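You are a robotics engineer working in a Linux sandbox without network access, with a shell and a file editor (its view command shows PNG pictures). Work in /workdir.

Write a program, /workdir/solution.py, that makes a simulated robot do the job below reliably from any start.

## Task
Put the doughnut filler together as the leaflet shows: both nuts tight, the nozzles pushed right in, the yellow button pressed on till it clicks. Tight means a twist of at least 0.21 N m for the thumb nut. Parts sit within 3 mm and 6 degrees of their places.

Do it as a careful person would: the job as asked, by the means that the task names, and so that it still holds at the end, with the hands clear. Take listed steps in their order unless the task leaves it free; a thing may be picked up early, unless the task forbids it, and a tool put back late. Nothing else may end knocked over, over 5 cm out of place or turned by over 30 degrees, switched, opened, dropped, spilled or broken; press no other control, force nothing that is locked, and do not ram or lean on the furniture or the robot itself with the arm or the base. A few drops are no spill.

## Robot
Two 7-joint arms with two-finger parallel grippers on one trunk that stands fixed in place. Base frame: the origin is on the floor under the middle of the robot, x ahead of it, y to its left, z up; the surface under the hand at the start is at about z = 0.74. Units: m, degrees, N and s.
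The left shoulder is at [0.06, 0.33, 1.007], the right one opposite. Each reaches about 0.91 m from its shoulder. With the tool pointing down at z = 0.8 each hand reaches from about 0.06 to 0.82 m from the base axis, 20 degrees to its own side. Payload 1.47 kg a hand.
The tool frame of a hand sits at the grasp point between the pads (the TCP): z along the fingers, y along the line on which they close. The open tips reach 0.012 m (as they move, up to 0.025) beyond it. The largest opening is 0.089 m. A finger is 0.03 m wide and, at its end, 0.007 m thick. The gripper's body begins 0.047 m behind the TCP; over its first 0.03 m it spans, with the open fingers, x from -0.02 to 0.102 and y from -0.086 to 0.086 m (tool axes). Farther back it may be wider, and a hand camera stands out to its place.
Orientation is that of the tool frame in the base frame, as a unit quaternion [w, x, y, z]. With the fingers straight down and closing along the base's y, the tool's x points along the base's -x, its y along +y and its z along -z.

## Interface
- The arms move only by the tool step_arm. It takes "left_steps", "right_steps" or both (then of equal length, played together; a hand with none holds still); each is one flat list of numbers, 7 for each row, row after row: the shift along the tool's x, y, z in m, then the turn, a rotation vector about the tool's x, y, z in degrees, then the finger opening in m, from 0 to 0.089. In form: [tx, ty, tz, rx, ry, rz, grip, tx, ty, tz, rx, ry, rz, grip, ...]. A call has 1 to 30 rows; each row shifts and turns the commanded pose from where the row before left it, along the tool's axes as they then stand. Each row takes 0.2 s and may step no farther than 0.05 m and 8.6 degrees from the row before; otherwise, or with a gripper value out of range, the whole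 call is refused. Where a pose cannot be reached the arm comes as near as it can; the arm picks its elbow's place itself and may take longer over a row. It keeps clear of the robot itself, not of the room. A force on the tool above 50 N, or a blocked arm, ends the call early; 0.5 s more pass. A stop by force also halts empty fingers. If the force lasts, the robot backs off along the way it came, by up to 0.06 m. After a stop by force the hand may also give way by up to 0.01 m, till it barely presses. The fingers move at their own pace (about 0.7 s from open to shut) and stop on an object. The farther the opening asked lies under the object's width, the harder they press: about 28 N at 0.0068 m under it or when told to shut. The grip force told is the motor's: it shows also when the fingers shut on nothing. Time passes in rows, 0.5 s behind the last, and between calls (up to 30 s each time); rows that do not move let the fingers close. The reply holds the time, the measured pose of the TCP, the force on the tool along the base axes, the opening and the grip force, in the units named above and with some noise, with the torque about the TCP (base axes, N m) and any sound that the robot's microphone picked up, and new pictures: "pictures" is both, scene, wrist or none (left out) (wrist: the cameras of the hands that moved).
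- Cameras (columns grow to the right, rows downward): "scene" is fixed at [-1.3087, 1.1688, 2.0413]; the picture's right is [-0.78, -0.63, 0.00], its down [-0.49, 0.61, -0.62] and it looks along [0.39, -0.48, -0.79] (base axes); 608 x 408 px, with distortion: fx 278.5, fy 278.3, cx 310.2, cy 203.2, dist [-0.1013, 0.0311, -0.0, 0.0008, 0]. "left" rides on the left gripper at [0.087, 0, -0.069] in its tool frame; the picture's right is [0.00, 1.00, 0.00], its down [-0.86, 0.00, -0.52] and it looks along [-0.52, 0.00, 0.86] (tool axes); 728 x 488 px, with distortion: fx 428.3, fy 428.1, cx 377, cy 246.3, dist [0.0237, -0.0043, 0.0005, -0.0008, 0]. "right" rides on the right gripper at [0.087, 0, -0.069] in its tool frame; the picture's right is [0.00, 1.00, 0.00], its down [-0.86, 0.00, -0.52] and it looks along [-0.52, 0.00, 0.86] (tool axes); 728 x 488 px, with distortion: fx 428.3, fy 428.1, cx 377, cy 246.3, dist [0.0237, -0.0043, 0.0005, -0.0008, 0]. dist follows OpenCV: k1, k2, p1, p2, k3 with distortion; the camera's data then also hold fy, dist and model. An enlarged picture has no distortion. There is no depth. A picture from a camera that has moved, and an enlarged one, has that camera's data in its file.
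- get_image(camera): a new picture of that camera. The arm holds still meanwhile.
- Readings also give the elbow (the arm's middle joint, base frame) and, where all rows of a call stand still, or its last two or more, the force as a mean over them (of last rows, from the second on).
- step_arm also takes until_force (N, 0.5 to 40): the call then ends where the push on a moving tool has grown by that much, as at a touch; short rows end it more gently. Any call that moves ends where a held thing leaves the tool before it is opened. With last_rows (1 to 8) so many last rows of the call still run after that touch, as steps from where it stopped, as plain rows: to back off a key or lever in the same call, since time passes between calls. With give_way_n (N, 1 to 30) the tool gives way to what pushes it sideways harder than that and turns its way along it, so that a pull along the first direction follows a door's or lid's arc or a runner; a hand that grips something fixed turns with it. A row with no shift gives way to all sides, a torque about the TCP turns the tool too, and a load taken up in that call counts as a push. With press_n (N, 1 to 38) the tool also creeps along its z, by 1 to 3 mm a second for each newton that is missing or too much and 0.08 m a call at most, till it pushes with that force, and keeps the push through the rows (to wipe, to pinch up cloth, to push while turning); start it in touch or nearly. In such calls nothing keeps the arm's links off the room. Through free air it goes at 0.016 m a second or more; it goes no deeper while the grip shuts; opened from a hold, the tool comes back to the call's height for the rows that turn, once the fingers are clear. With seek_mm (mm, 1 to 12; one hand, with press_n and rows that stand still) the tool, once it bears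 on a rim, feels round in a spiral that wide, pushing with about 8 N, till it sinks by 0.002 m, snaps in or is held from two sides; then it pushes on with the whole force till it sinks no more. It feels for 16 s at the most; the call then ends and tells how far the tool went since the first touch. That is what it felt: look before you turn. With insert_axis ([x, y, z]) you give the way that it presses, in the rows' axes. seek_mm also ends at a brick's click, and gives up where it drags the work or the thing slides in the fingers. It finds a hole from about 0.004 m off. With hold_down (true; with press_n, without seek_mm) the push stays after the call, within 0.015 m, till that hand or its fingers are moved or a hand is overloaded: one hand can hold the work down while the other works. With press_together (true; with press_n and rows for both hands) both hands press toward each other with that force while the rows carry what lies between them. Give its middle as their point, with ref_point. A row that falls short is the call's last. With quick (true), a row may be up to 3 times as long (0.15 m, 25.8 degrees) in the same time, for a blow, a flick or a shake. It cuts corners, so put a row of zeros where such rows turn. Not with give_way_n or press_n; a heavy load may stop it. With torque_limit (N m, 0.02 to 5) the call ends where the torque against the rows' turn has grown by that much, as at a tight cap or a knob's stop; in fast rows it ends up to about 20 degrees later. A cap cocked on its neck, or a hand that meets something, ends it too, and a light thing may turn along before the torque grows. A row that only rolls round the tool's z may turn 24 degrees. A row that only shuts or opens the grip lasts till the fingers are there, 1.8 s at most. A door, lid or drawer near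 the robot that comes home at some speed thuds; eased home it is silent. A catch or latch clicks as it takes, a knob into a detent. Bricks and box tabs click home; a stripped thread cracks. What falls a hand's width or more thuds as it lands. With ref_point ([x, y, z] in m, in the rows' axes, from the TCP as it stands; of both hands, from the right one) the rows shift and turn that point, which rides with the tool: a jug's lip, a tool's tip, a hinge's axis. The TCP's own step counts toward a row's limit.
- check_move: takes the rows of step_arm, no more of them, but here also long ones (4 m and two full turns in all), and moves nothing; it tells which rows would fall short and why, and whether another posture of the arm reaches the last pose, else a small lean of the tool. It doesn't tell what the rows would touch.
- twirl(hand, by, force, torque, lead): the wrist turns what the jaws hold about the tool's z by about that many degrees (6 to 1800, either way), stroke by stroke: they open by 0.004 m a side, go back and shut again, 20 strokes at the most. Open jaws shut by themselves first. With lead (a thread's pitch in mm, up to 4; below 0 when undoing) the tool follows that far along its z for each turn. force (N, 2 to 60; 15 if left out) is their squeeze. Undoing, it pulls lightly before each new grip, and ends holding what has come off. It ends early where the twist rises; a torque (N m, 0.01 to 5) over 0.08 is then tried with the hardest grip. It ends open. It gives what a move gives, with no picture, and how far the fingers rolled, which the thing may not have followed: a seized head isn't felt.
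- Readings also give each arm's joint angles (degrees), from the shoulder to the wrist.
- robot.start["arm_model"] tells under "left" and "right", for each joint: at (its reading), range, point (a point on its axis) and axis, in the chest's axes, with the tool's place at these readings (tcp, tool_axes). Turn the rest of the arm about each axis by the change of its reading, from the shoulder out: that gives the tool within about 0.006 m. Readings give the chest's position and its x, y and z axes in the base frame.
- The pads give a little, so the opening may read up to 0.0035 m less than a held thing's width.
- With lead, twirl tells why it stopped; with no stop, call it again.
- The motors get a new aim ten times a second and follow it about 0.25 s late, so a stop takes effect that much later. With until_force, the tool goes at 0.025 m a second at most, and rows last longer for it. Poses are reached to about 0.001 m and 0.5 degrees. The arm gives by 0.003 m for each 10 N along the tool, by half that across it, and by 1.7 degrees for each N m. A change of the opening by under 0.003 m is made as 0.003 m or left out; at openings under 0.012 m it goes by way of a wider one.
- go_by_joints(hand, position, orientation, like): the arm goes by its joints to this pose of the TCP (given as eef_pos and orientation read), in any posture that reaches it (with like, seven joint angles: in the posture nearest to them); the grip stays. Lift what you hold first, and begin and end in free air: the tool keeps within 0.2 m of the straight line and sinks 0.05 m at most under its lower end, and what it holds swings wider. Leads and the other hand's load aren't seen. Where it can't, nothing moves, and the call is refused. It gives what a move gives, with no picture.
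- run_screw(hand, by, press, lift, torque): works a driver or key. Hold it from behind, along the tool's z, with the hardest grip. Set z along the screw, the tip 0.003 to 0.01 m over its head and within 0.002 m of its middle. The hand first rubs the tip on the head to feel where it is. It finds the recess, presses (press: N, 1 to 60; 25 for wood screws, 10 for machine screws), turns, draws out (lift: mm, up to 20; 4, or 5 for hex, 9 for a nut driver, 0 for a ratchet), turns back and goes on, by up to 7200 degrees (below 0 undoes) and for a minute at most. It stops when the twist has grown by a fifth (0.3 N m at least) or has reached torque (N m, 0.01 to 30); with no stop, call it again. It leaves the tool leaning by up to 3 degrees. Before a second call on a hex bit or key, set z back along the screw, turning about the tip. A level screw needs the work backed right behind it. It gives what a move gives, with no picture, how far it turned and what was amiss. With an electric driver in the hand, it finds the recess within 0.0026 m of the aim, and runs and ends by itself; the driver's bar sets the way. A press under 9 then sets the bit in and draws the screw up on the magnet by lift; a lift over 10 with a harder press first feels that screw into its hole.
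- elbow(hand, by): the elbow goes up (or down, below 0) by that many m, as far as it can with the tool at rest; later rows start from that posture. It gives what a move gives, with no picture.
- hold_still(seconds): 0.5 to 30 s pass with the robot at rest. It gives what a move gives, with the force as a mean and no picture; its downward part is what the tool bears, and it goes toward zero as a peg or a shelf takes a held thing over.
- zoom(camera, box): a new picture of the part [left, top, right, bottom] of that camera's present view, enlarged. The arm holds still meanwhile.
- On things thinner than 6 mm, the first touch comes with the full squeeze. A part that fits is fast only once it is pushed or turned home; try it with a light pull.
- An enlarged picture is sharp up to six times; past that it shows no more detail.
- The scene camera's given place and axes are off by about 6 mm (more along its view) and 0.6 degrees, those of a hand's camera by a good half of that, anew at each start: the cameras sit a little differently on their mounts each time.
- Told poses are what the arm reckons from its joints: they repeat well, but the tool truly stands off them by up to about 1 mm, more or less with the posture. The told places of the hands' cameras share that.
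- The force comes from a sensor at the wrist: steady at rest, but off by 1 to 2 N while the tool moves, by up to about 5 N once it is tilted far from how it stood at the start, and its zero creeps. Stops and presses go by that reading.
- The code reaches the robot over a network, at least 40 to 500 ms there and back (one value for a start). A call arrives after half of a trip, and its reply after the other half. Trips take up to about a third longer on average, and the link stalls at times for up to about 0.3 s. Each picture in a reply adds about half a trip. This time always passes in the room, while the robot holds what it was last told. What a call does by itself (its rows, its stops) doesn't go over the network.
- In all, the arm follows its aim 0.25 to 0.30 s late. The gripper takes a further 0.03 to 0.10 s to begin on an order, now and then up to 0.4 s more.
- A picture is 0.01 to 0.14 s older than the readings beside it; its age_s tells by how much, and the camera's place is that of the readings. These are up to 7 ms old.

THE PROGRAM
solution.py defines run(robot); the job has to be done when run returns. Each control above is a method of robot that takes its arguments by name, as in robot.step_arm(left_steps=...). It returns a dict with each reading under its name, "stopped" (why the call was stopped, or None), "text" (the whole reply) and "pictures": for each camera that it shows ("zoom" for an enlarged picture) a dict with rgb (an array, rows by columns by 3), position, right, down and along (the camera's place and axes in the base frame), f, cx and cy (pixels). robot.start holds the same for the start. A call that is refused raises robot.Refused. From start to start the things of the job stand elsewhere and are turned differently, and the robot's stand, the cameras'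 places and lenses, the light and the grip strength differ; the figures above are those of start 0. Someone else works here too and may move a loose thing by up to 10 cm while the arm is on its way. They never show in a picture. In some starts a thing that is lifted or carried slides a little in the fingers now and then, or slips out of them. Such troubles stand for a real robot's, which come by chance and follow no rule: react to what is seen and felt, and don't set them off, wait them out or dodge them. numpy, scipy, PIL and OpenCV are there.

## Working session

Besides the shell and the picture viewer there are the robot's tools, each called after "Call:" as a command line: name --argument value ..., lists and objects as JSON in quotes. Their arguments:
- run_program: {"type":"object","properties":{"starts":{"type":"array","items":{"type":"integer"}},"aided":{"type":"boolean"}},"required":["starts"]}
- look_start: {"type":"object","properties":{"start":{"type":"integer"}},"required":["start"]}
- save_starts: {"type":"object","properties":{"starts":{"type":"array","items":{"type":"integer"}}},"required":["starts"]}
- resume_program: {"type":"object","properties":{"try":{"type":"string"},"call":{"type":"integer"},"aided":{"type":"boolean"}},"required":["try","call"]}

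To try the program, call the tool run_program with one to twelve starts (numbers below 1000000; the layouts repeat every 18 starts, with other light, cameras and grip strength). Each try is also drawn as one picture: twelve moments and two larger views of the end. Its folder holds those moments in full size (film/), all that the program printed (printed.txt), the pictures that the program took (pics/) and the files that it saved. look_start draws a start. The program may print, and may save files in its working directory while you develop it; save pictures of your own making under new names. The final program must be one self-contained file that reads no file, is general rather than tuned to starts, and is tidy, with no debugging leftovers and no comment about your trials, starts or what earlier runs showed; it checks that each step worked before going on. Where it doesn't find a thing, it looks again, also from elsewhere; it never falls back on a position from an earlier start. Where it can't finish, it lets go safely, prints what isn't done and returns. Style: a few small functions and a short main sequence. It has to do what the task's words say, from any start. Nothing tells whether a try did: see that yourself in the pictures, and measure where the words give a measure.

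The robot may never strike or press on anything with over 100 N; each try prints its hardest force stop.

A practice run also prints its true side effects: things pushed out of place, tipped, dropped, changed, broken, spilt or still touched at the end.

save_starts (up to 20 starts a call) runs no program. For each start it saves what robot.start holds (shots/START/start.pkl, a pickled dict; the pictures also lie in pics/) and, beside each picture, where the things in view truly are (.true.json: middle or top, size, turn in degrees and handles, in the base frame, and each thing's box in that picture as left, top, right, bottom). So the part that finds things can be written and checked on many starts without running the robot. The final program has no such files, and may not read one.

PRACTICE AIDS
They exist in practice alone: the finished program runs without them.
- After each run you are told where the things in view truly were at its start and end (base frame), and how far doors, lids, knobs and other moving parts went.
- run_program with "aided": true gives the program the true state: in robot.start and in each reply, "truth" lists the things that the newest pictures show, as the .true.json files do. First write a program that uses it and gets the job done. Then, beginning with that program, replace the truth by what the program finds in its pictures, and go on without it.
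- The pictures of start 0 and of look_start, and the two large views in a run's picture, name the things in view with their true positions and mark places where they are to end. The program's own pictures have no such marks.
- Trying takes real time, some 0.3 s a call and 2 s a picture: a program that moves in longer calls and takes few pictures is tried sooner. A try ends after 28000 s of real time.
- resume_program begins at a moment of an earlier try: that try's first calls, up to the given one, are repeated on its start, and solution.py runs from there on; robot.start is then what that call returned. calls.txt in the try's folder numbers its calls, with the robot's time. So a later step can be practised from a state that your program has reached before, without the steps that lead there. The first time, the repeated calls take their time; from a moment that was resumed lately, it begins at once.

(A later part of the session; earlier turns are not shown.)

```bash
cd /workdir && cat src/a_geo.py src/b_parts.py
```

```text
"""Assembles the doughnut filler in the leaflet's order.

Lengths are in mm and angles in degrees; a pose is a 4 x 4 matrix in the robot's base frame.
Parts are modelled by boxes and cones, found by fitting the models' edges to the hand cameras'
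pictures, and put in place with guarded moves.
"""
import collections
import contextlib
import copy
import functools
import itertools

import cv2
import numpy as np
from scipy.ndimage import maximum_filter1d
from scipy.spatial.transform import Rotation

inv, norm = np.linalg.inv, np.linalg.norm
TABLE = 740.0
BOARD_TOP = 22.0


class Setback(Exception):
    """A step did not work out; it may be tried again."""


# ---------------------------------------------------------------- geometry

def pose(x=0.0, y=0.0, z=0.0, yaw=0.0, pitch=0.0, roll=0.0):
    T = np.eye(4)
    T[:3, :3] = Rotation.from_euler("ZYX", [yaw, pitch, roll], degrees=True).as_matrix()
    T[:3, 3] = x, y, z
    return T


def shifted(T, shift):
    T = T.copy()
    T[:3, 3] += shift
    return T


def twisted(delta):
    """The pose that shifts by delta[:3] and turns by the rotation vector delta[3:]."""
    T = pose(*delta[:3])
    T[:3, :3] = Rotation.from_rotvec(delta[3:], degrees=True).as_matrix()
    return T


def carry(T, points):
    return points @ T[:3, :3].T + T[:3, 3]


def turn_between(A, B):
    return Rotation.from_matrix(A[:3, :3].T @ B[:3, :3]).as_rotvec(degrees=True)


def between(A, B, share):
    return shifted(A @ twisted(np.r_[0, 0, 0, share * turn_between(A, B)]), share * (B - A)[:3, 3])


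def unit(v):
    return v / (norm(v, axis=-1, keepdims=True) + 1e-9)


def line(a, b, spacing):
    """Rows of (point, tangent) along a straight edge."""
    count = int(norm(b - a) / spacing + 0.5)
    points = a + np.outer((np.arange(count) + 0.5) / max(count, 1), b - a)
    return np.c_[points, np.tile(unit(b - a), (count, 1))]


def ring(radius, z, spacing, lobes):
    angle = np.linspace(0, 2 * np.pi, max(10, int(2 * np.pi * radius / spacing)), endpoint=False)
    radius = radius - lobes * np.cos(6 * angle)
    points = np.c_[radius * np.cos(angle), radius * np.sin(angle), np.full(len(angle), z)]
    return np.c_[points, unit(np.roll(points, 1, 0) - np.roll(points, -1, 0))]


class Box:
    """A box; of a `shiny` one, only the top's edges show well in a picture."""

    def __init__(self, length, width, z0, z1, at=np.eye(4), shiny=False):
        self.at, self.shiny = at @ pose(z=(z0 + z1) / 2), shiny
        self.half = np.array([length, width, z1 - z0]) / 2

    def distance(self, points):
        q = np.abs(points) - self.half
        return norm(np.maximum(q, 0), axis=-1) + np.minimum(q.max(-1), 0)

    def edges(self, spacing, eye=None):
        rows = []
        for axis, s1, s2 in itertools.product(range(3), (-1, 1), (-1, 1)):
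            along, n1, n2 = np.roll(np.eye(3), -axis, 0) * [[1], [s1], [s2]] * self.half
            if eye is None or not self.shiny or (n1 + n2)[2] > 0:
                rows.append(line(n1 + n2 - along, n1 + n2 + along, spacing))
        return np.vstack(rows)


class Cone:
    """A frustum round z, with six `lobes` this high; with no height it is just a circle, such as a hole's mouth."""

    def __init__(self, r0, z0, r1=None, z1=None, at=np.eye(4), lobes=0.0):
        self.at, self.r0, self.z0, self.lobes = at, r0, z0, lobes
        self.r1, self.z1 = (r0, z0) if r1 is None else (r1, z1)
        self.slope = (self.r1 - r0) / max(self.z1 - z0, 1e-6)

    def distance(self, points):
        z = points[..., 2]
        wall = self.r0 - self.lobes + self.slope * (np.clip(z, self.z0, self.z1) - self.z0)
        side = (np.hypot(points[..., 0], points[..., 1]) - wall) / np.hypot(1, self.slope)
        return np.maximum(side, np.maximum(self.z0 - z, z - self.z1))

    def edges(self, spacing, eye=None):
        rows = [ring(self.r1, self.z1, spacing, self.lobes)]
        if self.z1 == self.z0:
            return rows[0]
        sides = np.arange(4) * np.pi / 2
        if eye is not None:
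            cosine = (self.r0 + self.slope * (eye[2] - self.z0)) / norm(eye[:2])
            sides = np.arctan2(eye[1], eye[0]) + np.array([-1, 1]) * np.arccos(cosine) if abs(cosine) < 1 else []
        for angle in sides:
            out = np.array([np.cos(angle), np.sin(angle), 0])
            rows.append(line(self.r0 * out + [0, 0, self.z0], self.r1 * out + [0, 0, self.z1], spacing))
        return np.vstack(rows + [ring(self.r0, self.z0, spacing, self.lobes)])


def turned(*profile, **options):
    """The cones of a turned part, from its (radius, height) corners."""
    return [Cone(*a, *b, **options) for a, b in zip(profile, profile[1:]) if b[1] > a[1]]


class Body:
    def __init__(self, solids, place=None, spacing=5.0):
        self.solids, self.pose, self.spacing = solids, place, spacing
        self.hull = self.edges(5.0)[:, :3]
        self.middle = (self.hull.min(0) + self.hull.max(0)) / 2
        self.radius = norm(self.hull - self.middle, axis=1).max()

    def edges(self, spacing, eye=None):
        rows = []
        for solid in self.solids:
            e = solid.edges(spacing, None if eye is None else carry(inv(solid.at), eye))
            rows.append(np.c_[carry(solid.at, e[:, :3]), e[:, 3:] @ solid.at[:3, :3].T])
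        return np.vstack(rows)

    def distance(self, points, place=None):
        """Signed distance of points from the body; far ones get a lower bound."""
        local = carry(inv(self.pose if place is None else place), points)
        distance = norm(local - self.middle, axis=-1) - self.radius
        near = distance < 15
        if near.any():
            distance[near] = np.min([s.distance(carry(inv(s.at), local[near])) for s in self.solids], axis=0)
        return distance

    def centre(self):
        return carry(self.pose, self.middle)

    def top(self):
        return carry(self.pose, self.hull)[:, 2].max()


def gap(body, place, other, other_place):
    if norm(carry(place, body.middle) - carry(other_place, other.middle)) > body.radius + other.radius + 15:
        return 15.0
    return min(other.distance(carry(place, body.hull), other_place).min(),
               body.distance(carry(other_place, other.hull), place).min())


def clearance(body, place, others):
    """The least gap between a body at this place and the other bodies or the table."""
    return min([carry(place, body.hull)[:, 2].min() - TABLE] + [gap(body, place, other, other.pose) for other in others])


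# ---------------------------------------------------------------- the parts

DOWN = pose(pitch=180)                  # fingers straight down
STUD_X, PLINTH_Y, PLINTH_TOP, STUD_TOP = 78.0, 40.0, 60.0, 127.0
VALVE_X, SLEEVE_X, PORT_X, PORT_Z = -34.0, 40.0, 32.0, 15.0
FENCE_Y, DECK = -40.0, 28.0


class Part(Body):
    """A piece of the filler, with its origin in the middle of its underside.

    It is pinched across `width` at one of `spots`, which then lies one of `depths` behind the fingertips.
    It fits in so many `ways` round its axis, it can rest at these `tilts`, and it may have a telling `hue`.
    """

    def __init__(self, name, solids, width, spots, depths, ways=24, leans=range(-165, 181, 15), rolls=(0,),
                 tilts=(0,), hue=None, spacing=1.5):
        super().__init__(solids, spacing=spacing)
        self.name, self.width, self.ways, self.tilts, self.hue = name, width, ways, tilts, hue
        self.choices, self.depths = (spots, leans, rolls, depths), depths

    def alike(self, place):
        return [place @ pose(yaw=360 * k / self.ways) for k in range(self.ways)]

    def grasps(self):
        """(awkwardness, tool pose in the part's frame), the plainest first."""
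        found, spots = [], self.choices[0]
        offsets, flips = ((0, 10, -10), (0,)) if self.ways > 2 else ((0,), (0, 180)[:3 - self.ways])
        for spot, lean, roll, depth, offset, flip in itertools.product(*self.choices, offsets, flips):
            grasp = pose(*spot, flip, lean, roll) @ DOWN @ pose(offset, 0, depth - fingertip(self.width))
            if self.width < 5 or gap(self, np.eye(4), gripper(self.width + 3), grasp) > 0:
                cost = (norm(np.subtract(spot, spots[0])) + abs(depth - self.depths[0]) + abs(offset)) / 20
                found.append((cost + (abs(roll) + min(abs(lean), abs(abs(lean) - 90) + 15)) / 30, grasp))
        return sorted(found, key=lambda item: item[0])


def holes(z, valve_radius):
    radii = {-STUD_X: 4.5, VALVE_X: valve_radius, SLEEVE_X: 13.4, STUD_X: 4.5}
    return [Cone(radius, z, at=pose(x)) for x, radius in radii.items()]


def make_base():
    solids = [Box(216.7, 156.6, 0, DECK, shiny=True), Box(182, 53.4, DECK, PLINTH_TOP, pose(0, PLINTH_Y), shiny=True)]
    for side in (-1, 1):
        solids += turned((3.9, PLINTH_TOP), (3.9, STUD_TOP - 1.2), (2.9, STUD_TOP), at=pose(side * STUD_X, PLINTH_Y))
        solids.append(Box(2.4, 63.5, DECK, DECK + 6, pose(side * 62.5, FENCE_Y)))
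        solids += [Box(32, 2.4, DECK, DECK + 6, pose(side * 46, FENCE_Y + y)) for y in (-30.5, 30.5)]
    spots = [(x, PLINTH_Y, PLINTH_TOP) for x in (0, -25, 25)]
    return Part("base", solids, 56, spots, (18, 12), 1, (0, 15, -15, 30, -30), (0, 12, -12), spacing=4)


def make_parts():
    ports = [Cone(5.2, 0, at=pose(x, -28, PORT_Z, roll=90)) for x in (-PORT_X, PORT_X)]
    collar = [Cone(18.3, 8, 18.3, 23.6, pose(VALVE_X)), Cone(13.4, 23.6, at=pose(VALVE_X))]
    pan = [Box(120, 56, 0, 20, shiny=True), Box(117.6, 53.6, 19, 20, shiny=True)]
    valve = turned((8, 0), (9.7, 2.3), (9.7, 8), (5.9, 10.1), (5.9, 26))
    sleeve = turned((12.6, 0), (12.6, 31.6)) + [Cone(8.2, 31.6), Cone(8.2, 0)]
    nut = turned((8.5, 0), (8.5, 17.5)) + turned((14.4, 17.5), (14.4, 27.5), (12.4, 30), lobes=0.63)
    nozzle = turned((3, 0), (5, 6), (5, 20), (8.5, 20), (8.5, 42), (3.5, 46), (3.5, 91))
    plunger = turned((7.6, 0), (7.6, 85), (4.9, 85), (4.9, 96.5))
    button = turned((12, 0), (12, 15), (19, 15), (19, 25), (15, 28))
    hopper = turned((10.5, 0), (13, 8), (13, 18), (18, 18), (18, 32), (47.7, 76), (47.7, 146)) + [Cone(46, 146)]
    lid = turned((45, 0), (45, 6), (49, 6), (49, 9), (7, 9), (7, 22), (14, 22), (14, 34), (6, 37))
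    flat, along = dict(leans=(0, 15, -15, 30, -30, 45, -45), spacing=3), (0, -25, 25, -50, 50)
    parts = [
        make_base(),
        Part("pan", pan, 56, [(x, 0, 20) for x in along[:3]], (12, 7), 2, **flat),
        Part("block", [Box(184, 56, 0, 42)] + holes(42, 10.4) + ports, 56, [(x, 0, 30) for x in along], (18, 8), 1, **flat),
        Part("valve", valve, 12, [(0, 0, 22), (0, 0, 24)], (4.5, 9), tilts=(0, 102), hue=0),
        Part("sleeve", sleeve, 25, [(0, 0, 25), (0, 0, 18)], (7, 4), tilts=(0, 90), hue=135),
        Part("gasket", [Box(184, 52, 0, 3)] + holes(3, 10.3), 52, [(x, 0, 1.5) for x in along], (4, 1), 1, hue=22, **flat),
        Part("plate", [Box(184, 56, 0, 8)] + holes(8, 13.4) + collar, 56, [(x, 0, 4) for x in along], (5, 2), 1, **flat),
        *(Part(f"nut {n}", nut, 28.5, [(0, 0, 23)], (4.5, 9), tilts=(0, 71, 90, 180)) for n in (1, 2)),
        *(Part(f"nozzle {n}", nozzle, 17, [(0, 0, 33)], (7, 11, 4), tilts=(90,)) for n in (1, 2)),
        Part("plunger", plunger, 15.2, [(0, 0, 72), (0, 0, 55)], (12, 5), tilts=(0, 90)),
        Part("button", button, 38, [(0, 0, 20)], (10, 5), tilts=(0, 65, 90, 180), hue=50, spacing=2),
        Part("hopper", hopper, 4, [(0, 45.6, 134), (0, -45.6, 134)], (12, 5), leans=range(-60, 61, 15), tilts=(0, 64, 90), spacing=4),
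        Part("lid", lid, 28, [(0, 0, 28)], (11, 5), spacing=3),
    ]
    return {part.name: part for part in parts}


# Where to look first for each part: the rests that the two drying boards have for them.
RESTS = [
    {"gasket": pose(0, -128, 30), "plate": pose(0, -36, 30), "block": pose(0, 60, 22),
     "nozzle 1": pose(13.5, 140, 39, pitch=90), "nozzle 2": pose(-114.5, 140, 39, pitch=90)},
    {"pan": pose(-50, -128, 22), "valve": pose(80, -125, 22), "sleeve": pose(80, -50, 22),
     "nut 1": pose(-90, -50, 15), "nut 2": pose(-15, -50, 15), "plunger": pose(30, 10, 4),
     "button": pose(-50, 8, 22), "hopper": pose(70, 105, 4), "lid": pose(-70, 105, 22)},
]

# The leaflet's order: part, what it goes on, its place there, how far it slides on along its own axis,
# and how much of that way is left to its weight for want of room for the fingers.
Step = collections.namedtuple("Step", "part host seat travel drop", defaults=[0])
STEPS = [
    Step("pan", "base", pose(0, FENCE_Y, DECK), 6),
    Step("block", "base", pose(0, PLINTH_Y, PLINTH_TOP), 67),
    Step("valve", "block", pose(VALVE_X, 0, 26), 16),
    Step("sleeve", "block", pose(SLEEVE_X, 0, 26), 16),
    Step("gasket", "base", pose(0, PLINTH_Y, PLINTH_TOP + 42), 25, 3),
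    Step("plate", "base", pose(0, PLINTH_Y, PLINTH_TOP + 45), 22),
    Step("nut 1", "base", pose(-STUD_X, PLINTH_Y, PLINTH_TOP + 53), 14),
    Step("nut 2", "base", pose(STUD_X, PLINTH_Y, PLINTH_TOP + 53), 14),
    Step("nozzle 1", "block", pose(-PORT_X, -8, PORT_Z, roll=90), 20),
    Step("nozzle 2", "block", pose(PORT_X, -8, PORT_Z, roll=90), 20),
    Step("plunger", "sleeve", pose(), 32),
    Step("button", "plunger", pose(z=85), 12),
    Step("hopper", "plate", pose(VALVE_X, 0, 6), 18),
    Step("lid", "hopper", pose(z=140), 6),
]


def gripper_solids(opening):
    """Fingers, links, palm, wrist and camera in the tool frame."""
    tip, solids = fingertip(opening), []
    for side in (-1, 1):
        inner = opening / 2
        solids += [Box(30, 7, tip - 10, tip, pose(0, side * (inner + 3.5))),
                   Box(30, 13, tip - 55, tip - 10, pose(0, side * (inner + 6.5))),
                   Box(16, 26, -85, tip - 62, pose(0, side * (39 + 0.76 * inner))),
                   Box(16, 22, tip - 70, tip - 42, pose(0, side * (inner + 20)))]
    return solids + [Box(46, 112, -77, -45), Box(72, 112, -150, -77), Box(34, 36, -124, -79, pose(-44)),
                     Cone(52, -270, 52, -150), Box(84, 40, -102, -60, pose(70))]


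def fingertip(opening):
    """How far the tips reach beyond the TCP; they swing forward as they close."""
    return np.sqrt(55 ** 2 - (opening / 2 - 9) ** 2) - 30


@functools.lru_cache(None)
def gripper(opening):
    return Body(gripper_solids(opening))
```

```bash
cd /workdir && cat src/c_vision.py src/d_arm.py
```

```text
# ---------------------------------------------------------------- seeing

FLAT = np.array([4, 4, 0, 0, 0, 3.0])    # how far a fit may move a resting thing: x, y, z and three turns
LOOSE = np.array([4, 4, 6, 8, 8, 8.0])
ARM_ERROR = np.array([0.4, 0.4, 0.4, 0.04, 0.04, 0.04])
RAY_STEPS = np.array([1.5, 3, 5, 8, 12, 17, 23, 30, 40, 52, 66, 82, 100, 125, 150])
OFFSETS = np.arange(-16, 16.1, 0.25)     # pixels across an edge


class View:
    """An undistorted hand-camera picture.

    `mount` is that camera's correction, shared by its views; `blockers` are point clouds that hide the table.
    """

    def __init__(self, picture, mount, blockers):
        self.K = np.array([[picture["f"], 0, picture["cx"]], [0, picture["fy"], picture["cy"]], [0, 0, 1]])
        self.told, self.mount = pose(*1000 * np.array(picture["position"])), mount
        axes = np.c_[picture["right"], picture["down"], picture["along"]]
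        self.told[:3, :3] = Rotation.from_matrix(axes).as_matrix()
        rgb = np.ascontiguousarray(picture["rgb"])
        maps = cv2.initUndistortRectifyMap(self.K, np.array(picture["dist"]), None, self.K, rgb.shape[1::-1], cv2.CV_32F)
        self.rgb = cv2.remap(rgb, *maps, cv2.INTER_CUBIC, borderMode=cv2.BORDER_REPLICATE)
        smooth = cv2.GaussianBlur(self.rgb.astype(np.float32), (0, 0), 0.6)
        self.slopes = [(2 * cv2.Sobel(smooth, cv2.CV_32F, *d)).astype(np.int16) for d in ((1, 0), (0, 1))]
        self.inside = np.pad(np.ones(np.subtract(rgb.shape[:2], 10), np.uint8), 5)
        self.open, self.responses = self.inside.copy(), {}
        for points in blockers:
            ahead = points[carry(inv(self.told), points)[:, 2] > 10]
            outline = cv2.convexHull(self.project(ahead).astype(np.int32))
            cv2.fillConvexPoly(self.open, outline, 0)
            cv2.polylines(self.open, [outline], True, 0, 16)

    def pose(self):
        return self.told @ twisted(self.mount)

    def project(self, points):
        q = carry(inv(self.pose()), points) @ self.K.T
        return q[..., :2] / np.maximum(q[..., 2:], 1)

    def pick(self, image, uv, *channel):
        """The image's values at these pixels; those outside get the border's."""
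        u, v = [np.clip(uv[..., i] + 0.5, 0, image.shape[1 - i] - 1).astype(int) for i in (0, 1)]
        return image[(v, u) + channel]

    def outline(self, body, place, others=(), sparse=1):
        """The body's edge points that face the camera unhidden, and the edges' normals in the picture."""
        eye = self.pose()[:3, 3]
        edges = body.edges(sparse * body.spacing, carry(inv(place), eye))
        points, tangents = carry(place, edges[:, :3]), edges[:, 3:] @ place[:3, :3].T
        rays = points[:, None] + unit(eye - points)[:, None] * RAY_STEPS[:, None]
        depth = np.min([body.distance(rays, place)] + [o.distance(rays) for o in others if o is not body], axis=0)
        along = self.project(points + 0.1 * tangents) - self.project(points)
        seen = (depth.min(1) > -0.1) & (norm(np.cross(tangents, unit(eye - points)), axis=1) > 0.3)
        return points[seen], unit(along[seen, ::-1] * [-1, 1])

    def response(self, spread):
        """For eight directions, how clear an edge lies within `spread` pixels."""
        if spread not in self.responses:
            gx, gy = np.float32(self.slopes) / 16
            angle = np.arctan2(2 * (gx * gy).sum(2), (gx * gx - gy * gy).sum(2)) / 2
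            strength = np.clip(np.sqrt((gx * gx + gy * gy).sum(2)) / 14 - 0.2, 0, 1)
            disc = cv2.getStructuringElement(cv2.MORPH_ELLIPSE, (2 * spread + 1,) * 2)
            layers = [cv2.dilate(strength * (np.abs(np.cos(angle - k * np.pi / 8)) > 0.96), disc) for k in range(8)]
            self.responses = {spread: (255 * np.dstack(layers)).astype(np.uint8)}
        return self.responses[spread]

    def probe(self, body, others, held=False):
        """For each edge point in sight: its place, how its picture moves with it, and the edges at OFFSETS."""
        points, normals = self.outline(body, body.pose, others)
        seen = self.pick(self.inside if held else self.open, self.project(points)) > 0
        points, normals = points[seen], normals[seen]
        if not len(points):
            return points, points, np.zeros((0, len(OFFSETS)))
        uv, tangents = self.project(points), normals[:, ::-1] * [-1, 1]
        probes = uv[:, None] + normals[:, None] * OFFSETS[:, None]
        slope = np.stack([sum(cv2.remap(g, (probes + k * tangents[:, None]).astype(np.float32), None, cv2.INTER_CUBIC)
                              for k in (-1.5, 0, 1.5)) / 48 for g in self.slopes], -1)
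        across, along = [norm(np.einsum("nscd,nd->nsc", slope, d), axis=2) for d in (normals, tangents)]
        strength = np.maximum(across - 1.5 * along, 0) * (across >= maximum_filter1d(across, 5))
        strength[:, [0, -1]] = 0
        motion = np.stack([((self.project(points + 0.1 * e) - uv) * normals).sum(1) for e in np.eye(3)], 1) / 0.1
        return points, motion, strength ** 2 / (strength ** 2 + 25)


def jacobian(frame, points, motion):
    """How edge points move in the picture as they are shifted and turned in this frame."""
    motion = motion @ frame[:3, :3]
    return np.c_[motion, np.radians(np.cross(carry(inv(frame), points), motion))]


def move(body, frame, delta):
    body.pose = frame @ twisted(delta) @ inv(frame) @ body.pose


def best_guess(J, edges, slack):
    """Tries many parameters within about `slack` of zero for those that put most points on edges."""
    random, best = np.random.default_rng(0), np.zeros((1, len(slack)))
    for pixels, blur in ((7, 1.8), (2, 1.2), (0.7, 0.8)):
        spread = np.linalg.cholesky(inv(J.T @ J / len(J) / pixels ** 2 * len(slack) / 2 + np.diag(slack ** -2.0)))
        tries = best[:, None] + random.normal(size=(len(best), 3000 // len(best), len(slack))) @ spread.T
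        tries = np.vstack([best, *tries])
        gaps = np.arange(-12, 13) / 4
        worth = np.max([np.roll(edges, int(4 * g), 1) * np.exp(-0.5 * (g / blur) ** 2) for g in gaps], axis=0)
        worth[:, [0, -1]] = 0
        at = np.clip((tries @ J.T - OFFSETS[0]) * 4 + 0.5, 0, len(OFFSETS) - 1).astype(int)
        score = worth[np.arange(len(J)), at].mean(1) - 0.004 * ((tries / slack) ** 2).sum(1)
        best = tries[np.argsort(-score)[:12]]
    return best[0]


def refine(J, edges, step, so_far, slack, reaches=(1.2, 1.0, 0.8, 0.7, 0.7)):
    """Least squares on the nearest edges; returns the step and how well each point then lies on an edge."""
    for reach in reaches:
        worth = edges * np.exp(-0.5 * ((OFFSETS - (J @ step)[:, None]) / reach) ** 2)
        weighted = J.T * worth.max(1)
        step = np.linalg.solve(weighted @ J + np.diag(slack ** -2.0),
                               weighted @ OFFSETS[worth.argmax(1)] - so_far / slack ** 2)
    return step, worth.max(1)


def fit(bodies, views, slack=FLAT, others=(), frame=None, held=False):
    """Moves the bodies as one onto the pictures' edges; returns how well they fit, from 0 to 1."""
    frame = pose(*bodies[0].centre()) if frame is None else frame
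    slack, total = np.maximum(slack, 1e-3), np.zeros(6)
    for first in (True, False):
        found = [view.probe(body, [*bodies, *others], held) for view in views for body in bodies]
        points, motion, edges = map(np.concatenate, zip(*found))
        if len(points) < 8:
            return 0.0
        J, some = jacobian(frame, points, motion), slice(None, None, 1 + len(points) // 500)
        step = best_guess(J[some], edges[some], slack) if first else np.zeros(6)
        step, worth = refine(J, edges, step, total, slack)
        total += step
        for body in bodies:
            move(body, frame, step)
    return worth.sum() / (len(worth) + 5)


def calibrate(bodies, views):
    """Finds one camera's mount, and the resting bodies' places, from where each view alone puts each body."""
    slack = np.r_[3, 3, 5, 0.3, 0.3, 0.3, np.tile(2 * FLAT, len(bodies)), np.tile(ARM_ERROR, len(views))] + 1e-3
    rows, misses = [], []
    for (i, body), (j, view) in itertools.product(enumerate(bodies, 1), enumerate(views, 1 + len(bodies))):
        points, motion, edges = view.probe(body, bodies)
        if len(points) < 100:
            continue
        own, free = jacobian(pose(*body.centre()), points, motion), np.array([6, 6, 6, 0.3, 0.3, 1.0])
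        step, worth = refine(own, edges, best_guess(own, edges, free), 0, free)
        if worth.mean() > 0.35:
            J = np.zeros((len(points), len(slack)))
            J[:, :6] = J[:, 6 * j:6 * j + 6] = -jacobian(view.pose(), points, motion)
            J[:, 6 * i:6 * i + 6] = own
            rows.append(J * np.sqrt(worth)[:, None])
            misses.append(own @ step * np.sqrt(worth))
    if len(rows) < 3:
        raise Setback("a hand camera could not be calibrated")
    J, so_far = np.vstack(rows), np.r_[views[0].mount, np.zeros(len(slack) - 6)]
    step = np.linalg.solve(J.T @ J + np.diag(slack ** -2.0), J.T @ np.concatenate(misses) - so_far / slack ** 2)
    views[0].mount += step[:6]
    for body, delta in zip(bodies, step[6:].reshape(-1, 6)):
        move(body, pose(*body.centre()), delta)


def scan(body, views, places, span, step):
    """Slides the body over a grid round each of these places; returns the best pose for each, best first."""
    ticks = np.arange(-span, span + 0.1, step)
    grid = np.array([(x, y, 0) for x in ticks for y in ticks])
    spreads = [int(np.clip(step * view.K[0, 0] / 2 / norm((view.pose() - places[0])[:3, 3]), 1, 5)) for view in views]
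    ranked = []
    for place in places:
        score, count = np.zeros(len(grid)), np.full(len(grid), 25.0)
        for view, spread in zip(views, spreads):
            points, normals = view.outline(body, place, sparse=2)
            uv = view.project(points + grid[:, None])
            direction = np.round(np.arctan2(normals[:, 1], normals[:, 0]) * 8 / np.pi).astype(int) % 8
            seen = view.pick(view.open, uv)
            score += (view.pick(view.response(spread), uv, direction) * seen).sum(1) / 255
            count += seen.sum(1)
        ranked.append(((score / count).max(), shifted(place, grid[(score / count).argmax()])))
    return sorted(ranked, key=lambda item: -item[0])


def hues(rgb):
    """Hue in degrees from -60 to 300, or NaN where the colour is pale or dark."""
    hsv = cv2.cvtColor(rgb.reshape(1, -1, 3).astype(np.float32), cv2.COLOR_RGB2HSV)[0]
    return np.where((hsv[:, 1] > 0.2) & (hsv[:, 2] > 35), (hsv[:, 0] + 60) % 360 - 60, np.nan)


def blue_boards(views):
    """Rough poses of the two blue drying boards, the left one first."""
    x, y = np.mgrid[150:1050:5, -900:1000:5]
    points = np.c_[x.ravel(), y.ravel(), np.full(x.size, TABLE + BOARD_TOP)]
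    votes = np.zeros(x.size)
    for view in views:
        uv = view.project(points)
        votes += view.pick(view.open, uv) * np.where(np.abs(hues(view.pick(cv2.blur(view.rgb, (3, 3)), uv)) - 215) < 30, 1, -0.5)
    blue = cv2.morphologyEx((votes > 0).reshape(x.shape).astype(np.uint8), cv2.MORPH_OPEN, np.ones((2, 2)))
    blue = cv2.morphologyEx(blue, cv2.MORPH_CLOSE, np.ones((11, 11)))
    matches = []
    for yaw in range(0, 180, 3):
        a, b, _ = np.abs(np.mgrid[-250:251:5, -250:251:5, :1].reshape(3, -1).T @ pose(yaw=yaw)[:3, :3]).T
        edge = np.maximum(a - 125, b - 165).reshape(101, 101)
        overlap = cv2.filter2D(np.float32(blue), -1, np.select([edge < 0, edge < 30], [1, -0.5]), borderType=0)
        matches += [(overlap.flat[i], yaw, i) for i in np.flatnonzero(overlap == cv2.dilate(overlap, np.ones((41, 41))))
                    if overlap.flat[i] > 1500]
    boards = []
    for _, yaw, i in sorted(matches, reverse=True):
        if all(norm(points[i, :2] - board[:2, 3]) > 240 for board in boards):
            boards.append(pose(*points[i, :2], TABLE, yaw))
    return sorted(boards[:2], key=lambda T: -T[1, 3])


# ---------------------------------------------------------------- the arms

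CAMERA = pose(87, 0, -69, pitch=-31.1) @ pose(yaw=90)
WIDE = 89.0
JOINT_RANGES = np.array([[-140, 140], [-80, 118], [-175, 175], [38, 181], [-175, 175], [-95, 178], [-175, 175.0]])
UPPER_ARM, FOREARM, WRIST = np.array([[52.5, 0, 293], [-77.5, 0, 342.5], [-76, 0, 247]])


def about(axis, angles):
    return Rotation.from_rotvec(np.outer(angles, np.eye(3)[axis])).as_matrix()


def posture(side, T):
    """The easiest joint angles for this tool pose and their strain (inf if out of reach); side is +1 for left."""
    q7 = np.radians(np.arange(-174, 175, 2.0)).repeat(2)
    R6 = T[:3, :3] @ np.diag([-1, -1, 1]) @ about(2, -q7)
    d6 = (T[:3, 3] - shoulder(side)) @ R6 - WRIST
    with np.errstate(invalid="ignore"):
        cosine = ((d6 ** 2).sum(1) - UPPER_ARM @ UPPER_ARM - FOREARM @ FOREARM) / 2 / norm(UPPER_ARM) / norm(FOREARM)
        q4 = np.arccos(cosine) + np.arctan2(*UPPER_ARM[::2]) - np.arctan2(*FOREARM[::2])
        d4 = about(1, -np.nan_to_num(q4)) @ UPPER_ARM + FOREARM
        swing = np.arccos(d4[:, 2] / np.hypot(d6[:, 0], d6[:, 2]))
    q6 = np.arctan2(-d6[:, 0], d6[:, 2]) + np.resize([1, -1], len(q7)) * swing
    solved = np.isfinite(q4 + q6)
    if not solved.any():
        return None, np.inf
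    q4, q6, q7, d4, d6, R6 = (a[solved] for a in (q4, q6, q7, d4, d6, R6))
    d5 = np.einsum("nij,nj->ni", about(1, q6), d6)
    q5 = np.arctan2(-d5[:, 1] * d4[:, 0], d5[:, 0] * d4[:, 0])
    R3 = R6 @ about(1, -q6) @ about(2, -q5) @ about(1, -q4)
    q = np.c_[np.arctan2(R3[:, 1, 2], R3[:, 0, 2]), np.arccos(np.clip(R3[:, 2, 2], -1, 1)),
              np.arctan2(R3[:, 2, 1], -R3[:, 2, 0]), q4, q5, q6, q7]
    q = np.degrees(q) * np.resize([-side, 1], 7)
    q = np.vstack([q, q * [1, -1, 1, 1, 1, 1, 1] + [180, 0, 180, 0, 0, 0, 0]])
    middle = JOINT_RANGES.mean(1)
    q = (q - middle + 180) % 360 - 180 + middle
    room = np.minimum(q - JOINT_RANGES[:, 0], JOINT_RANGES[:, 1] - q)
    strain = (q[:, 2] / 60) ** 2 + (q[:, 4] / 60) ** 2 + (np.maximum(0, 20 - room) ** 2).sum(1) / 200
    strain[(room.min(1) < 0) | (strain > 4)] = np.inf
    return q[strain.argmin()], strain.min()


def shoulder(side):
    return np.array([60, 330 * side, 1007.0])


class Arm:
    def __init__(self, robot, hand):
        self.robot, self.hand, self.side = robot, hand, 1 if hand == "left" else -1
        self.mount, self.opening = np.zeros(6), WIDE
        self.load, self.hold = None, None       # the held part and its pose in the tool frame
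        self.seen = None                        # that pose as the camera alone makes it out
        self.read(robot.start)
        self.aim = self.pose                    # the commanded pose

    def read(self, reply):
        self.reply, self.width = reply, 1000 * reply[self.hand + "_width"]
        self.force = np.array(reply[self.hand + "_ft_force"])
        self.pose = pose(*1000 * np.array(reply[self.hand + "_eef_pos"]))
        self.pose[:3, :3] = Rotation.from_quat(np.roll(reply[self.hand + "_orientation"], -1)).as_matrix()
        if self.load:
            self.load.pose = self.pose @ self.hold

    def call(self, control, aim=None, **arguments):
        """Works a control that is meant to end at `aim`; returns why it stopped early, if it did."""
        try:
            self.read(getattr(self.robot, control)(**arguments))
        except self.robot.Refused as refusal:
            raise Setback(f"{control} was refused: {refusal}") from None
        self.aim = self.pose if aim is None or self.reply["stopped"] or self.off(aim) > 8 else aim
        if self.load and not self.grips(self.load):
            part, self.load = self.load, None
            raise Setback(f"the {part.name} slipped out of the fingers")
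        return self.reply["stopped"]

    def grips(self, part):
        return self.width > max(0.8, part.width - 5)

    def play(self, rows, aim=None, **options):
        """Plays rows of (shift, turn) at the present opening."""
        steps = [float(v) for row in rows for v in (*np.divide(row[:3], 1000), *row[3:], self.opening / 1000)]
        return self.call("step_arm", aim, **{self.hand + "_steps": steps}, **options)

    def follow(self, poses, **options):
        for first in range(0, len(poses), 30):
            leg = poses[first:first + 30]
            rows = [np.r_[(B - A)[:3, 3] @ A[:3, :3], turn_between(A, B)] for A, B in zip([self.aim, *leg], leg)]
            if self.play(rows, leg[-1], **options) or self.off(leg[-1]) > 8:
                break
        return self.reply["stopped"]

    def path(self, T, pace, roll=0.0):
        """Poses on the straight way to T, `pace` mm apart; so much of the turn is made by rolling the wrist."""
        unrolled = T @ pose(yaw=-roll)
        rows = max(norm((T - self.aim)[:3, 3]) / pace, (norm(turn_between(self.aim, unrolled)) + abs(roll)) / 7)
        return [between(self.aim, unrolled, s) @ pose(yaw=s * roll) for s in np.linspace(0, 1, int(rows + 2))[1:]]

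    def feel(self, T, pace, force):
        """Moves toward T till something pushes back with this force."""
        return self.follow(self.path(T, pace), until_force=force)

    def go(self, T, pace=35.0):
        """Glides through free air and makes sure of getting there."""
        stopped = self.follow(self.path(T, pace))
        if stopped or self.off(T) > 8:
            raise Setback(f"the {self.hand} hand did not arrive ({stopped or 'out of reach'})")

    def off(self, T):
        return max(norm((T - self.pose)[:3, 3]), norm(turn_between(self.pose, T)))

    def swing(self, T):
        """Goes by the joints; for use between poses high over the table."""
        joints, strain = posture(self.side, T)
        if strain == np.inf:
            raise Setback(f"the {self.hand} hand cannot reach that far")
        orientation = np.roll(Rotation.from_matrix(T[:3, :3]).as_quat(), 1)
        if self.call("go_by_joints", T, hand=self.hand, position=(T[:3, 3] / 1000).tolist(),
                     orientation=orientation.tolist(), like=joints.tolist()):
            raise Setback(f"the {self.hand} arm was stopped: {self.reply['stopped']}")

    def grip(self, opening):
        self.opening = float(np.clip(opening, 0, WIDE))
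        self.play(np.zeros((1, 6)), self.aim)

    def look(self):
        self.play(np.zeros((1, 6)), self.aim, pictures="wrist")
        picture = self.reply["pictures"][self.hand]
        blockers = [carry(self.pose @ s.at, s.edges(4.0)[:, :3]) for s in gripper_solids(self.width)[:8]]
        if self.load:
            blockers.append(carry(self.load.pose, self.load.hull))
        return View(picture, self.mount, blockers)

    def outward(self, point):
        """The bearing of a point from this arm's shoulder."""
        dx, dy, _ = point - shoulder(self.side)
        return np.degrees(np.arctan2(dy, dx))

    def viewpoint(self, target, turn, height):
        """A tool pose, at least `height` up, whose camera looks at the target from about overhead."""
        for lean, tilt in itertools.product(range(0, 60, 8), (15, 30)):
            T = pose(*target, self.outward(target), -lean) @ pose(yaw=turn, pitch=tilt) @ DOWN
            sight = (T @ CAMERA)[:3, 2]
            T = shifted(T, -T[:3, :3] @ CAMERA[:3, 3])
            T = shifted(T, sight * (height - T[2, 3]) / sight[2])
            if sight[2] < -0.6 and posture(self.side, T)[1] < 1.5:
                return T
        return None
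```

```bash
cd /workdir && cat src/e_survey.py src/f_plan.py
```

```text
# ---------------------------------------------------------------- the worktop

SWING_MARGIN, CARRY_MARGIN = 65, 15


class Bench:
    """The two arms and what is known of the things in front of them."""

    def __init__(self, robot):
        self.arms = [Arm(robot, "left"), Arm(robot, "right")]
        self.parts = make_parts()
        self.boards = [Body([Box(250, 330, 0, BOARD_TOP)], spacing=8) for _ in RESTS]
        self.machine = [self.parts["base"]]
        self.keep_out = [Body([Cone(85, TABLE, 85, 1100)], pose(*shoulder(arm.side)[:2])) for arm in self.arms]

    def things(self, *without):
        return [b for b in (*self.parts.values(), *self.boards) if b.pose is not None and b not in without]

    def ceiling(self, *without):
        return max(body.top() for body in self.things(*without)) if self.things() else TABLE + 150

    def above(self, T, load, hold, margin):
        """T raised till the hand and its load are this much higher than everything on the table."""
        lowest = carry(T, gripper(0).hull)[:, 2].min()
        if load:
            lowest = min(lowest, carry(T @ hold, load.hull)[:, 2].min())
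        return shifted(T, [0, 0, max(0, self.ceiling(load) + margin - lowest)])

    def aloft(self, arm, T, load=None, hold=None, margin=SWING_MARGIN):
        """The pose above T, drawn in toward the shoulder as far as needed; None if out of reach."""
        T = self.above(T, load, hold, margin)
        inward = unit((shoulder(arm.side) - T[:3, 3]) * [1, 1, 0])
        for distance in range(0, 200, 25):
            if posture(arm.side, shifted(T, inward * distance))[1] < 3:
                return shifted(T, inward * distance)
        return None

    def rise(self, arm, margin=SWING_MARGIN):
        high = self.aloft(arm, arm.aim, arm.load, arm.hold, margin)
        if high is not None and high[2, 3] > arm.aim[2, 3] + 5:
            arm.go(high, 20 if arm.load else 35)

    def park(self, arm):
        spot = pose(290, 500 * arm.side, 1110, 90 * arm.side) @ DOWN
        if arm.off(spot) > 10:
            self.rise(arm)
            arm.swing(spot)

    def swing_over(self, arm, T):
        """Brings the tool high over T by way of the free air, with the other arm out of the way."""
        self.park(self.arms[arm is self.arms[0]])
        self.rise(arm)
        high = self.aloft(arm, T, arm.load, arm.hold)
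        if high is None:
            raise Setback(f"the {arm.hand} hand cannot get over that place")
        if arm.off(high) > 3:
            arm.swing(high)

    def carry_over(self, arm, T):
        """Carries the load over T: slowly, in a straight line, and no higher than need be."""
        self.park(self.arms[arm is self.arms[0]])
        self.rise(arm, CARRY_MARGIN)
        high = self.aloft(arm, T, arm.load, arm.hold, CARRY_MARGIN)
        if high is not None:
            roll = arm.side * (arm.reply[arm.hand + "_joint angles"][6] - posture(arm.side, high)[0][6])
            arm.follow([self.above(U, arm.load, arm.hold, CARRY_MARGIN) for U in arm.path(high, 22, roll)])
            note("  carried, roll %.0f" % roll, "off %.1f" % arm.off(high), arm.reply["stopped"], np.array(arm.reply[arm.hand + "_joint angles"]), posture(arm.side, high))  #DEV
        if high is None or arm.off(high) > 8:
            self.swing_over(arm, T)

    def travel(self, arm, T):
        self.swing_over(arm, T)
        arm.go(T)

    def look_at(self, arm, target, turns, height=1050):
        """Pictures of a spot with the hand turned these ways; ways out of reach are left out."""
        views = []
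        for turn in turns:
            T = arm.viewpoint(np.array(target, float), turn * arm.side, max(height, self.ceiling() + 95))
            if T is not None:
                self.swing_over(arm, T)
                views.append(arm.look())
        return views


def survey(bench):
    """Finds the boards and the base, calibrates the hand cameras on them, and notes the parts' rests."""
    views, boards = {arm: [] for arm in bench.arms}, []
    for x in (540, 720):
        for arm, y in itertools.product(bench.arms, (60, 330, 600)):
            views[arm] += bench.look_at(arm, (x, y * arm.side, TABLE), [-60], 1110)
        boards = blue_boards(sum(views.values(), []))
        if len(boards) == 2:
            break
    else:
        raise Setback("the drying boards were not found")
    for arm, board in list(zip(bench.arms, boards))[::-1]:
        views[arm] += bench.look_at(arm, board[:3, 3], (-135, -50, 50, 135))
    read_survey(bench, views)


def laden_board(bench, board, rests):
    """A board with its parts on their rests, as one body."""
    solids = list(board.solids)
    for name, rest in rests.items():
        for solid in map(copy.copy, bench.parts[name].solids):
            solid.at = rest @ solid.at
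            solids.append(solid)
    return Body(solids, spacing=6)


def read_survey(bench, views):
    laden = [laden_board(bench, *pair) for pair in zip(bench.boards, RESTS)]
    roughs = blue_boards(sum(views.values(), []))
    for arm, rough in zip(bench.arms, roughs):
        places = [rough @ pose(yaw=half + turn) for half in (0, 180) for turn in (-6, -3, 0, 3, 6)]
        options = [(*scan(body, views[arm][-4:], places, 30, 10)[0], body) for body in laden if body.pose is None]
        _, place, body = max(options, key=lambda option: option[0])
        body.pose = scan(body, views[arm][-4:], [place @ pose(yaw=turn) for turn in range(-2, 3)], 9, 3)[0][1]
        calibrate([body], views[arm])
    base, middle = bench.parts["base"], pose(*(laden[0].pose + laden[1].pose)[:3, 3] / 2)
    best = clearest(sum(views.values(), []), middle[:3, 3], 3)
    base.pose = scan(base, best, [middle @ pose(yaw=yaw) for yaw in range(0, 360, 5)], 160, 8)[0][1]
    fit([base], best)
    for arm in bench.arms:
        calibrate(laden, views[arm])
    for board, body, rests in zip(bench.boards, laden, RESTS):
        board.pose = body.pose
        for name, rest in rests.items():
            bench.parts[name].pose = body.pose @ rest
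    leaflet = laden[0].pose @ pose(20, 200, roll=-25)
    bench.keep_out.append(Body([Box(600, 10, 0, 310)], leaflet))


def clearest(views, point, count):
    """The views that show most of the table round a point."""
    around = point + np.array([(x, y, 20) for x in range(-120, 121, 30) for y in range(-120, 121, 30)])
    return sorted(views, key=lambda view: -view.pick(view.open, view.project(around)).mean())[:count]


def lies(part, spot, tilt, step):
    """The poses in which a part can rest on a level spot with this tilt, `step` degrees apart."""
    turns = [0] if part.ways > 2 and tilt % 180 == 0 else range(0, 360 // min(part.ways, 2 - (tilt > 0)), step)
    rest = pose(pitch=tilt)
    rest = shifted(rest, -np.r_[carry(rest, part.middle)[:2], carry(rest, part.hull)[:, 2].min()])
    return [pose(*spot, turn) @ rest for turn in turns]


def settle(part, views, others):
    """Fits a part that may lie in any way on anything; the fit counts only if the part then rests on something."""
    fit([part], views, LOOSE, others)
    quality = fit([part], views, LOOSE / 3, others)
    return quality if part.pose[2, 3] < TABLE + 300 and abs(clearance(part, part.pose, others)) < 4 else 0


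def pick_out(bench, part, views, spot):
    """Searches the pictures for a part round a spot; says whether it was found."""
    last, others = part.pose, bench.things(part, *(bench.machine if part in bench.machine else ()))
    if fit([part], views, FLAT, others) > 0.5 and clearance(part, part.pose, others) < 3:
        note("  find: still there", desc(inv(last) @ part.pose))  #DEV
        return True
    levels = {0} if part in bench.machine else {0, BOARD_TOP + 4} | {round(body.top() - TABLE) for body in bench.machine[2:3]}
    guesses, found = [], [(0, last)]
    for tilt, level in itertools.product(part.tilts, levels):
        guesses += scan(part, views, lies(part, [*spot[:2], TABLE + level], tilt, 6 if part.radius > 60 else 15), 150, 5)[:3]
    for score, part.pose in sorted(guesses, key=lambda guess: -guess[0])[:12]:
        found.append((settle(part, views, others), part.pose))
        note("  find", part.name, [v.index for v in views], "%.2f %.2f" % (score, found[-1][0]), desc(part.pose), "%.1f" % clearance(part, part.pose, others))  #DEV
    quality, best = max(found, key=lambda item: item[0])
    part.pose = best if quality > 0.45 else last
    return quality > 0.45


def find(bench, part):
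    """Looks for a part round the spot where it was last, and then all over the table."""
    last = part.pose
    spots = [part.centre()] + [carry(board.pose, np.array([x, 0, 0])) for board in bench.boards for x in (-100, 100)]
    for spot in spots + [bench.parts["base"].centre()]:
        spot[2] = TABLE + BOARD_TOP
        arm = min(bench.arms, key=lambda arm: norm(shoulder(arm.side) - spot))
        if not arm.load:
            arm.grip(WIDE)
        views = bench.look_at(arm, spot, (-90, 0, 90), 1000)
        if views and pick_out(bench, part, views, spot):
            for rider in bench.machine[1:] if part is bench.machine[0] else ():
                rider.pose = part.pose @ inv(last) @ rider.pose
            return
    raise Setback(f"the {part.name} was not found")


# ---------------------------------------------------------------- planning

HOVER = 50.0            # how far the empty hand stands back along its fingers
Plan = collections.namedtuple("Plan", "cost arm grasp target")
UP = np.array([0, 0, 1.0])


def opening_for(part):
    return part.width + (10 if part.name.startswith("nozzle") else 14)


def sweeps_clear(body, hold, poses, others):
    """Whether a body that rides on the tool touches nothing on the straight ways between these poses."""
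    for A, B in zip(poses, poses[1:]):
        for share in np.linspace(0, 1, 2 + int(norm((B - A)[:3, 3]) / 30)):
            if clearance(body, between(A, B, share) @ hold, others) < 0.4:
                return False
    return True


def stop_is_clear(bench, arm, part, grasp, place, away):
    """Whether the hand gets to a part at this place empty, and off with it by `away` and upward."""
    T, hold, others = place @ grasp, inv(grasp), bench.things(part) + bench.keep_out
    back, off, opened, shut = T @ pose(z=-HOVER), shifted(T, away), gripper(opening_for(part)), gripper(part.width)
    if not (sweeps_clear(shut, np.eye(4), [T, off], others) and sweeps_clear(opened, np.eye(4), [T, back], others)):
        return False
    empty, laden = bench.aloft(arm, back), bench.aloft(arm, off, part, hold, CARRY_MARGIN)
    return (empty is not None and laden is not None and sweeps_clear(opened, np.eye(4), [back, empty], others)
            and sweeps_clear(shut, np.eye(4), [off, laden], others) and sweeps_clear(part, hold, [off, laden], others))


def best_stop(bench, arm, part, grasp, places, away):
    """The least strain with which the hand can have the part at one of these places, and the tool's pose there."""
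    options = []
    for way in [way for place in places for way in part.alike(place)]:
        T = way @ grasp
        possible = T[2, 2] < 0.05 and carry(T, gripper(part.width).hull)[:, 2].min() > TABLE
        strain = posture(arm.side, T)[1] if possible else np.inf
        if strain < np.inf:
            strain = max(strain, *(posture(arm.side, U)[1] for U in (T @ pose(z=-HOVER), shifted(T, away))))
            options.append((strain + 3 * (1 + T[2, 2]), way))
    for strain, way in sorted(options, key=lambda option: option[0]):
        if strain < np.inf and stop_is_clear(bench, arm, part, grasp, way, away):
            return strain, way @ grasp
    return np.inf, None


def plan_move(bench, part, targets, away, upright=False):
    """The easiest hand and grasp to take the part to a target, coming in from `away`; None if there is none."""
    best = Plan(np.inf, None, None, None)
    for (cost, grasp), arm in itertools.product(part.grasps, bench.arms):
        if cost < best.cost and not (upright and norm(grasp[:2, 2:]) > 0.01):
            taking, source = best_stop(bench, arm, part, grasp, [part.pose], 30 * UP)
            if cost + taking < best.cost:
                giving, target = best_stop(bench, arm, part, grasp, targets, away)
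                if cost + taking + giving < best.cost:
                    best = Plan(cost + taking + giving, arm, inv(part.pose) @ source, target @ inv(source) @ part.pose)
    return best if best.arm else None


def seat_of(bench, step):
    return bench.parts[step.host].pose @ step.seat


def approach_of(bench, step):
    return seat_of(bench, step)[:3, 2] * (step.travel + 20)


def plan_step(bench, step, upright=False):
    target = seat_of(bench, step) @ pose(z=step.drop)
    return plan_move(bench, bench.parts[step.part], [target], approach_of(bench, step), upright)


def plan_relay(bench, step):
    """A move to a free rest on a board, from where the part can be fitted or at least lies better."""
    part = bench.parts[step.part]
    start, others = part.pose, bench.things(part)
    now = np.degrees(np.arccos(np.clip(start[2, 2], -1, 1)))
    spots = [(board.pose @ rest)[:3, 3] + UP for board, rests in zip(bench.boards, RESTS)
             for rest in rests.values() if rest[2, 3] == BOARD_TOP]
    spots.sort(key=lambda spot: norm(spot - seat_of(bench, step)[:3, 3]))
    for tilt, spot in itertools.product([tilt for tilt in part.tilts if tilt < now + 20], spots):
        places = [place for place in lies(part, spot, tilt, 45) if clearance(part, place, others) > 0.5]
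        plan = plan_move(bench, part, places, 30 * UP) if places else None
        if plan:
            part.pose = plan.target
            helps = tilt < now - 45 or plan_step(bench, step)
            part.pose = start
            if helps:
                return plan
    raise Setback(f"no hand can bring the {part.name} to its place")


def steps_out_of_reach(bench, place):
    """How many of the steps up to the nuts no hand could do with the base at this place."""
    known, count = {part: part.pose for part in bench.parts.values()}, 0
    bench.parts["base"].pose = place
    for step in STEPS[:8]:
        count += plan_step(bench, step) is None
        bench.parts[step.part].pose = seat_of(bench, step)
        count += step.part.startswith("nut") and plan_step(bench, step, upright=True) is None
    for part, old in known.items():
        part.pose = old
    return count
```

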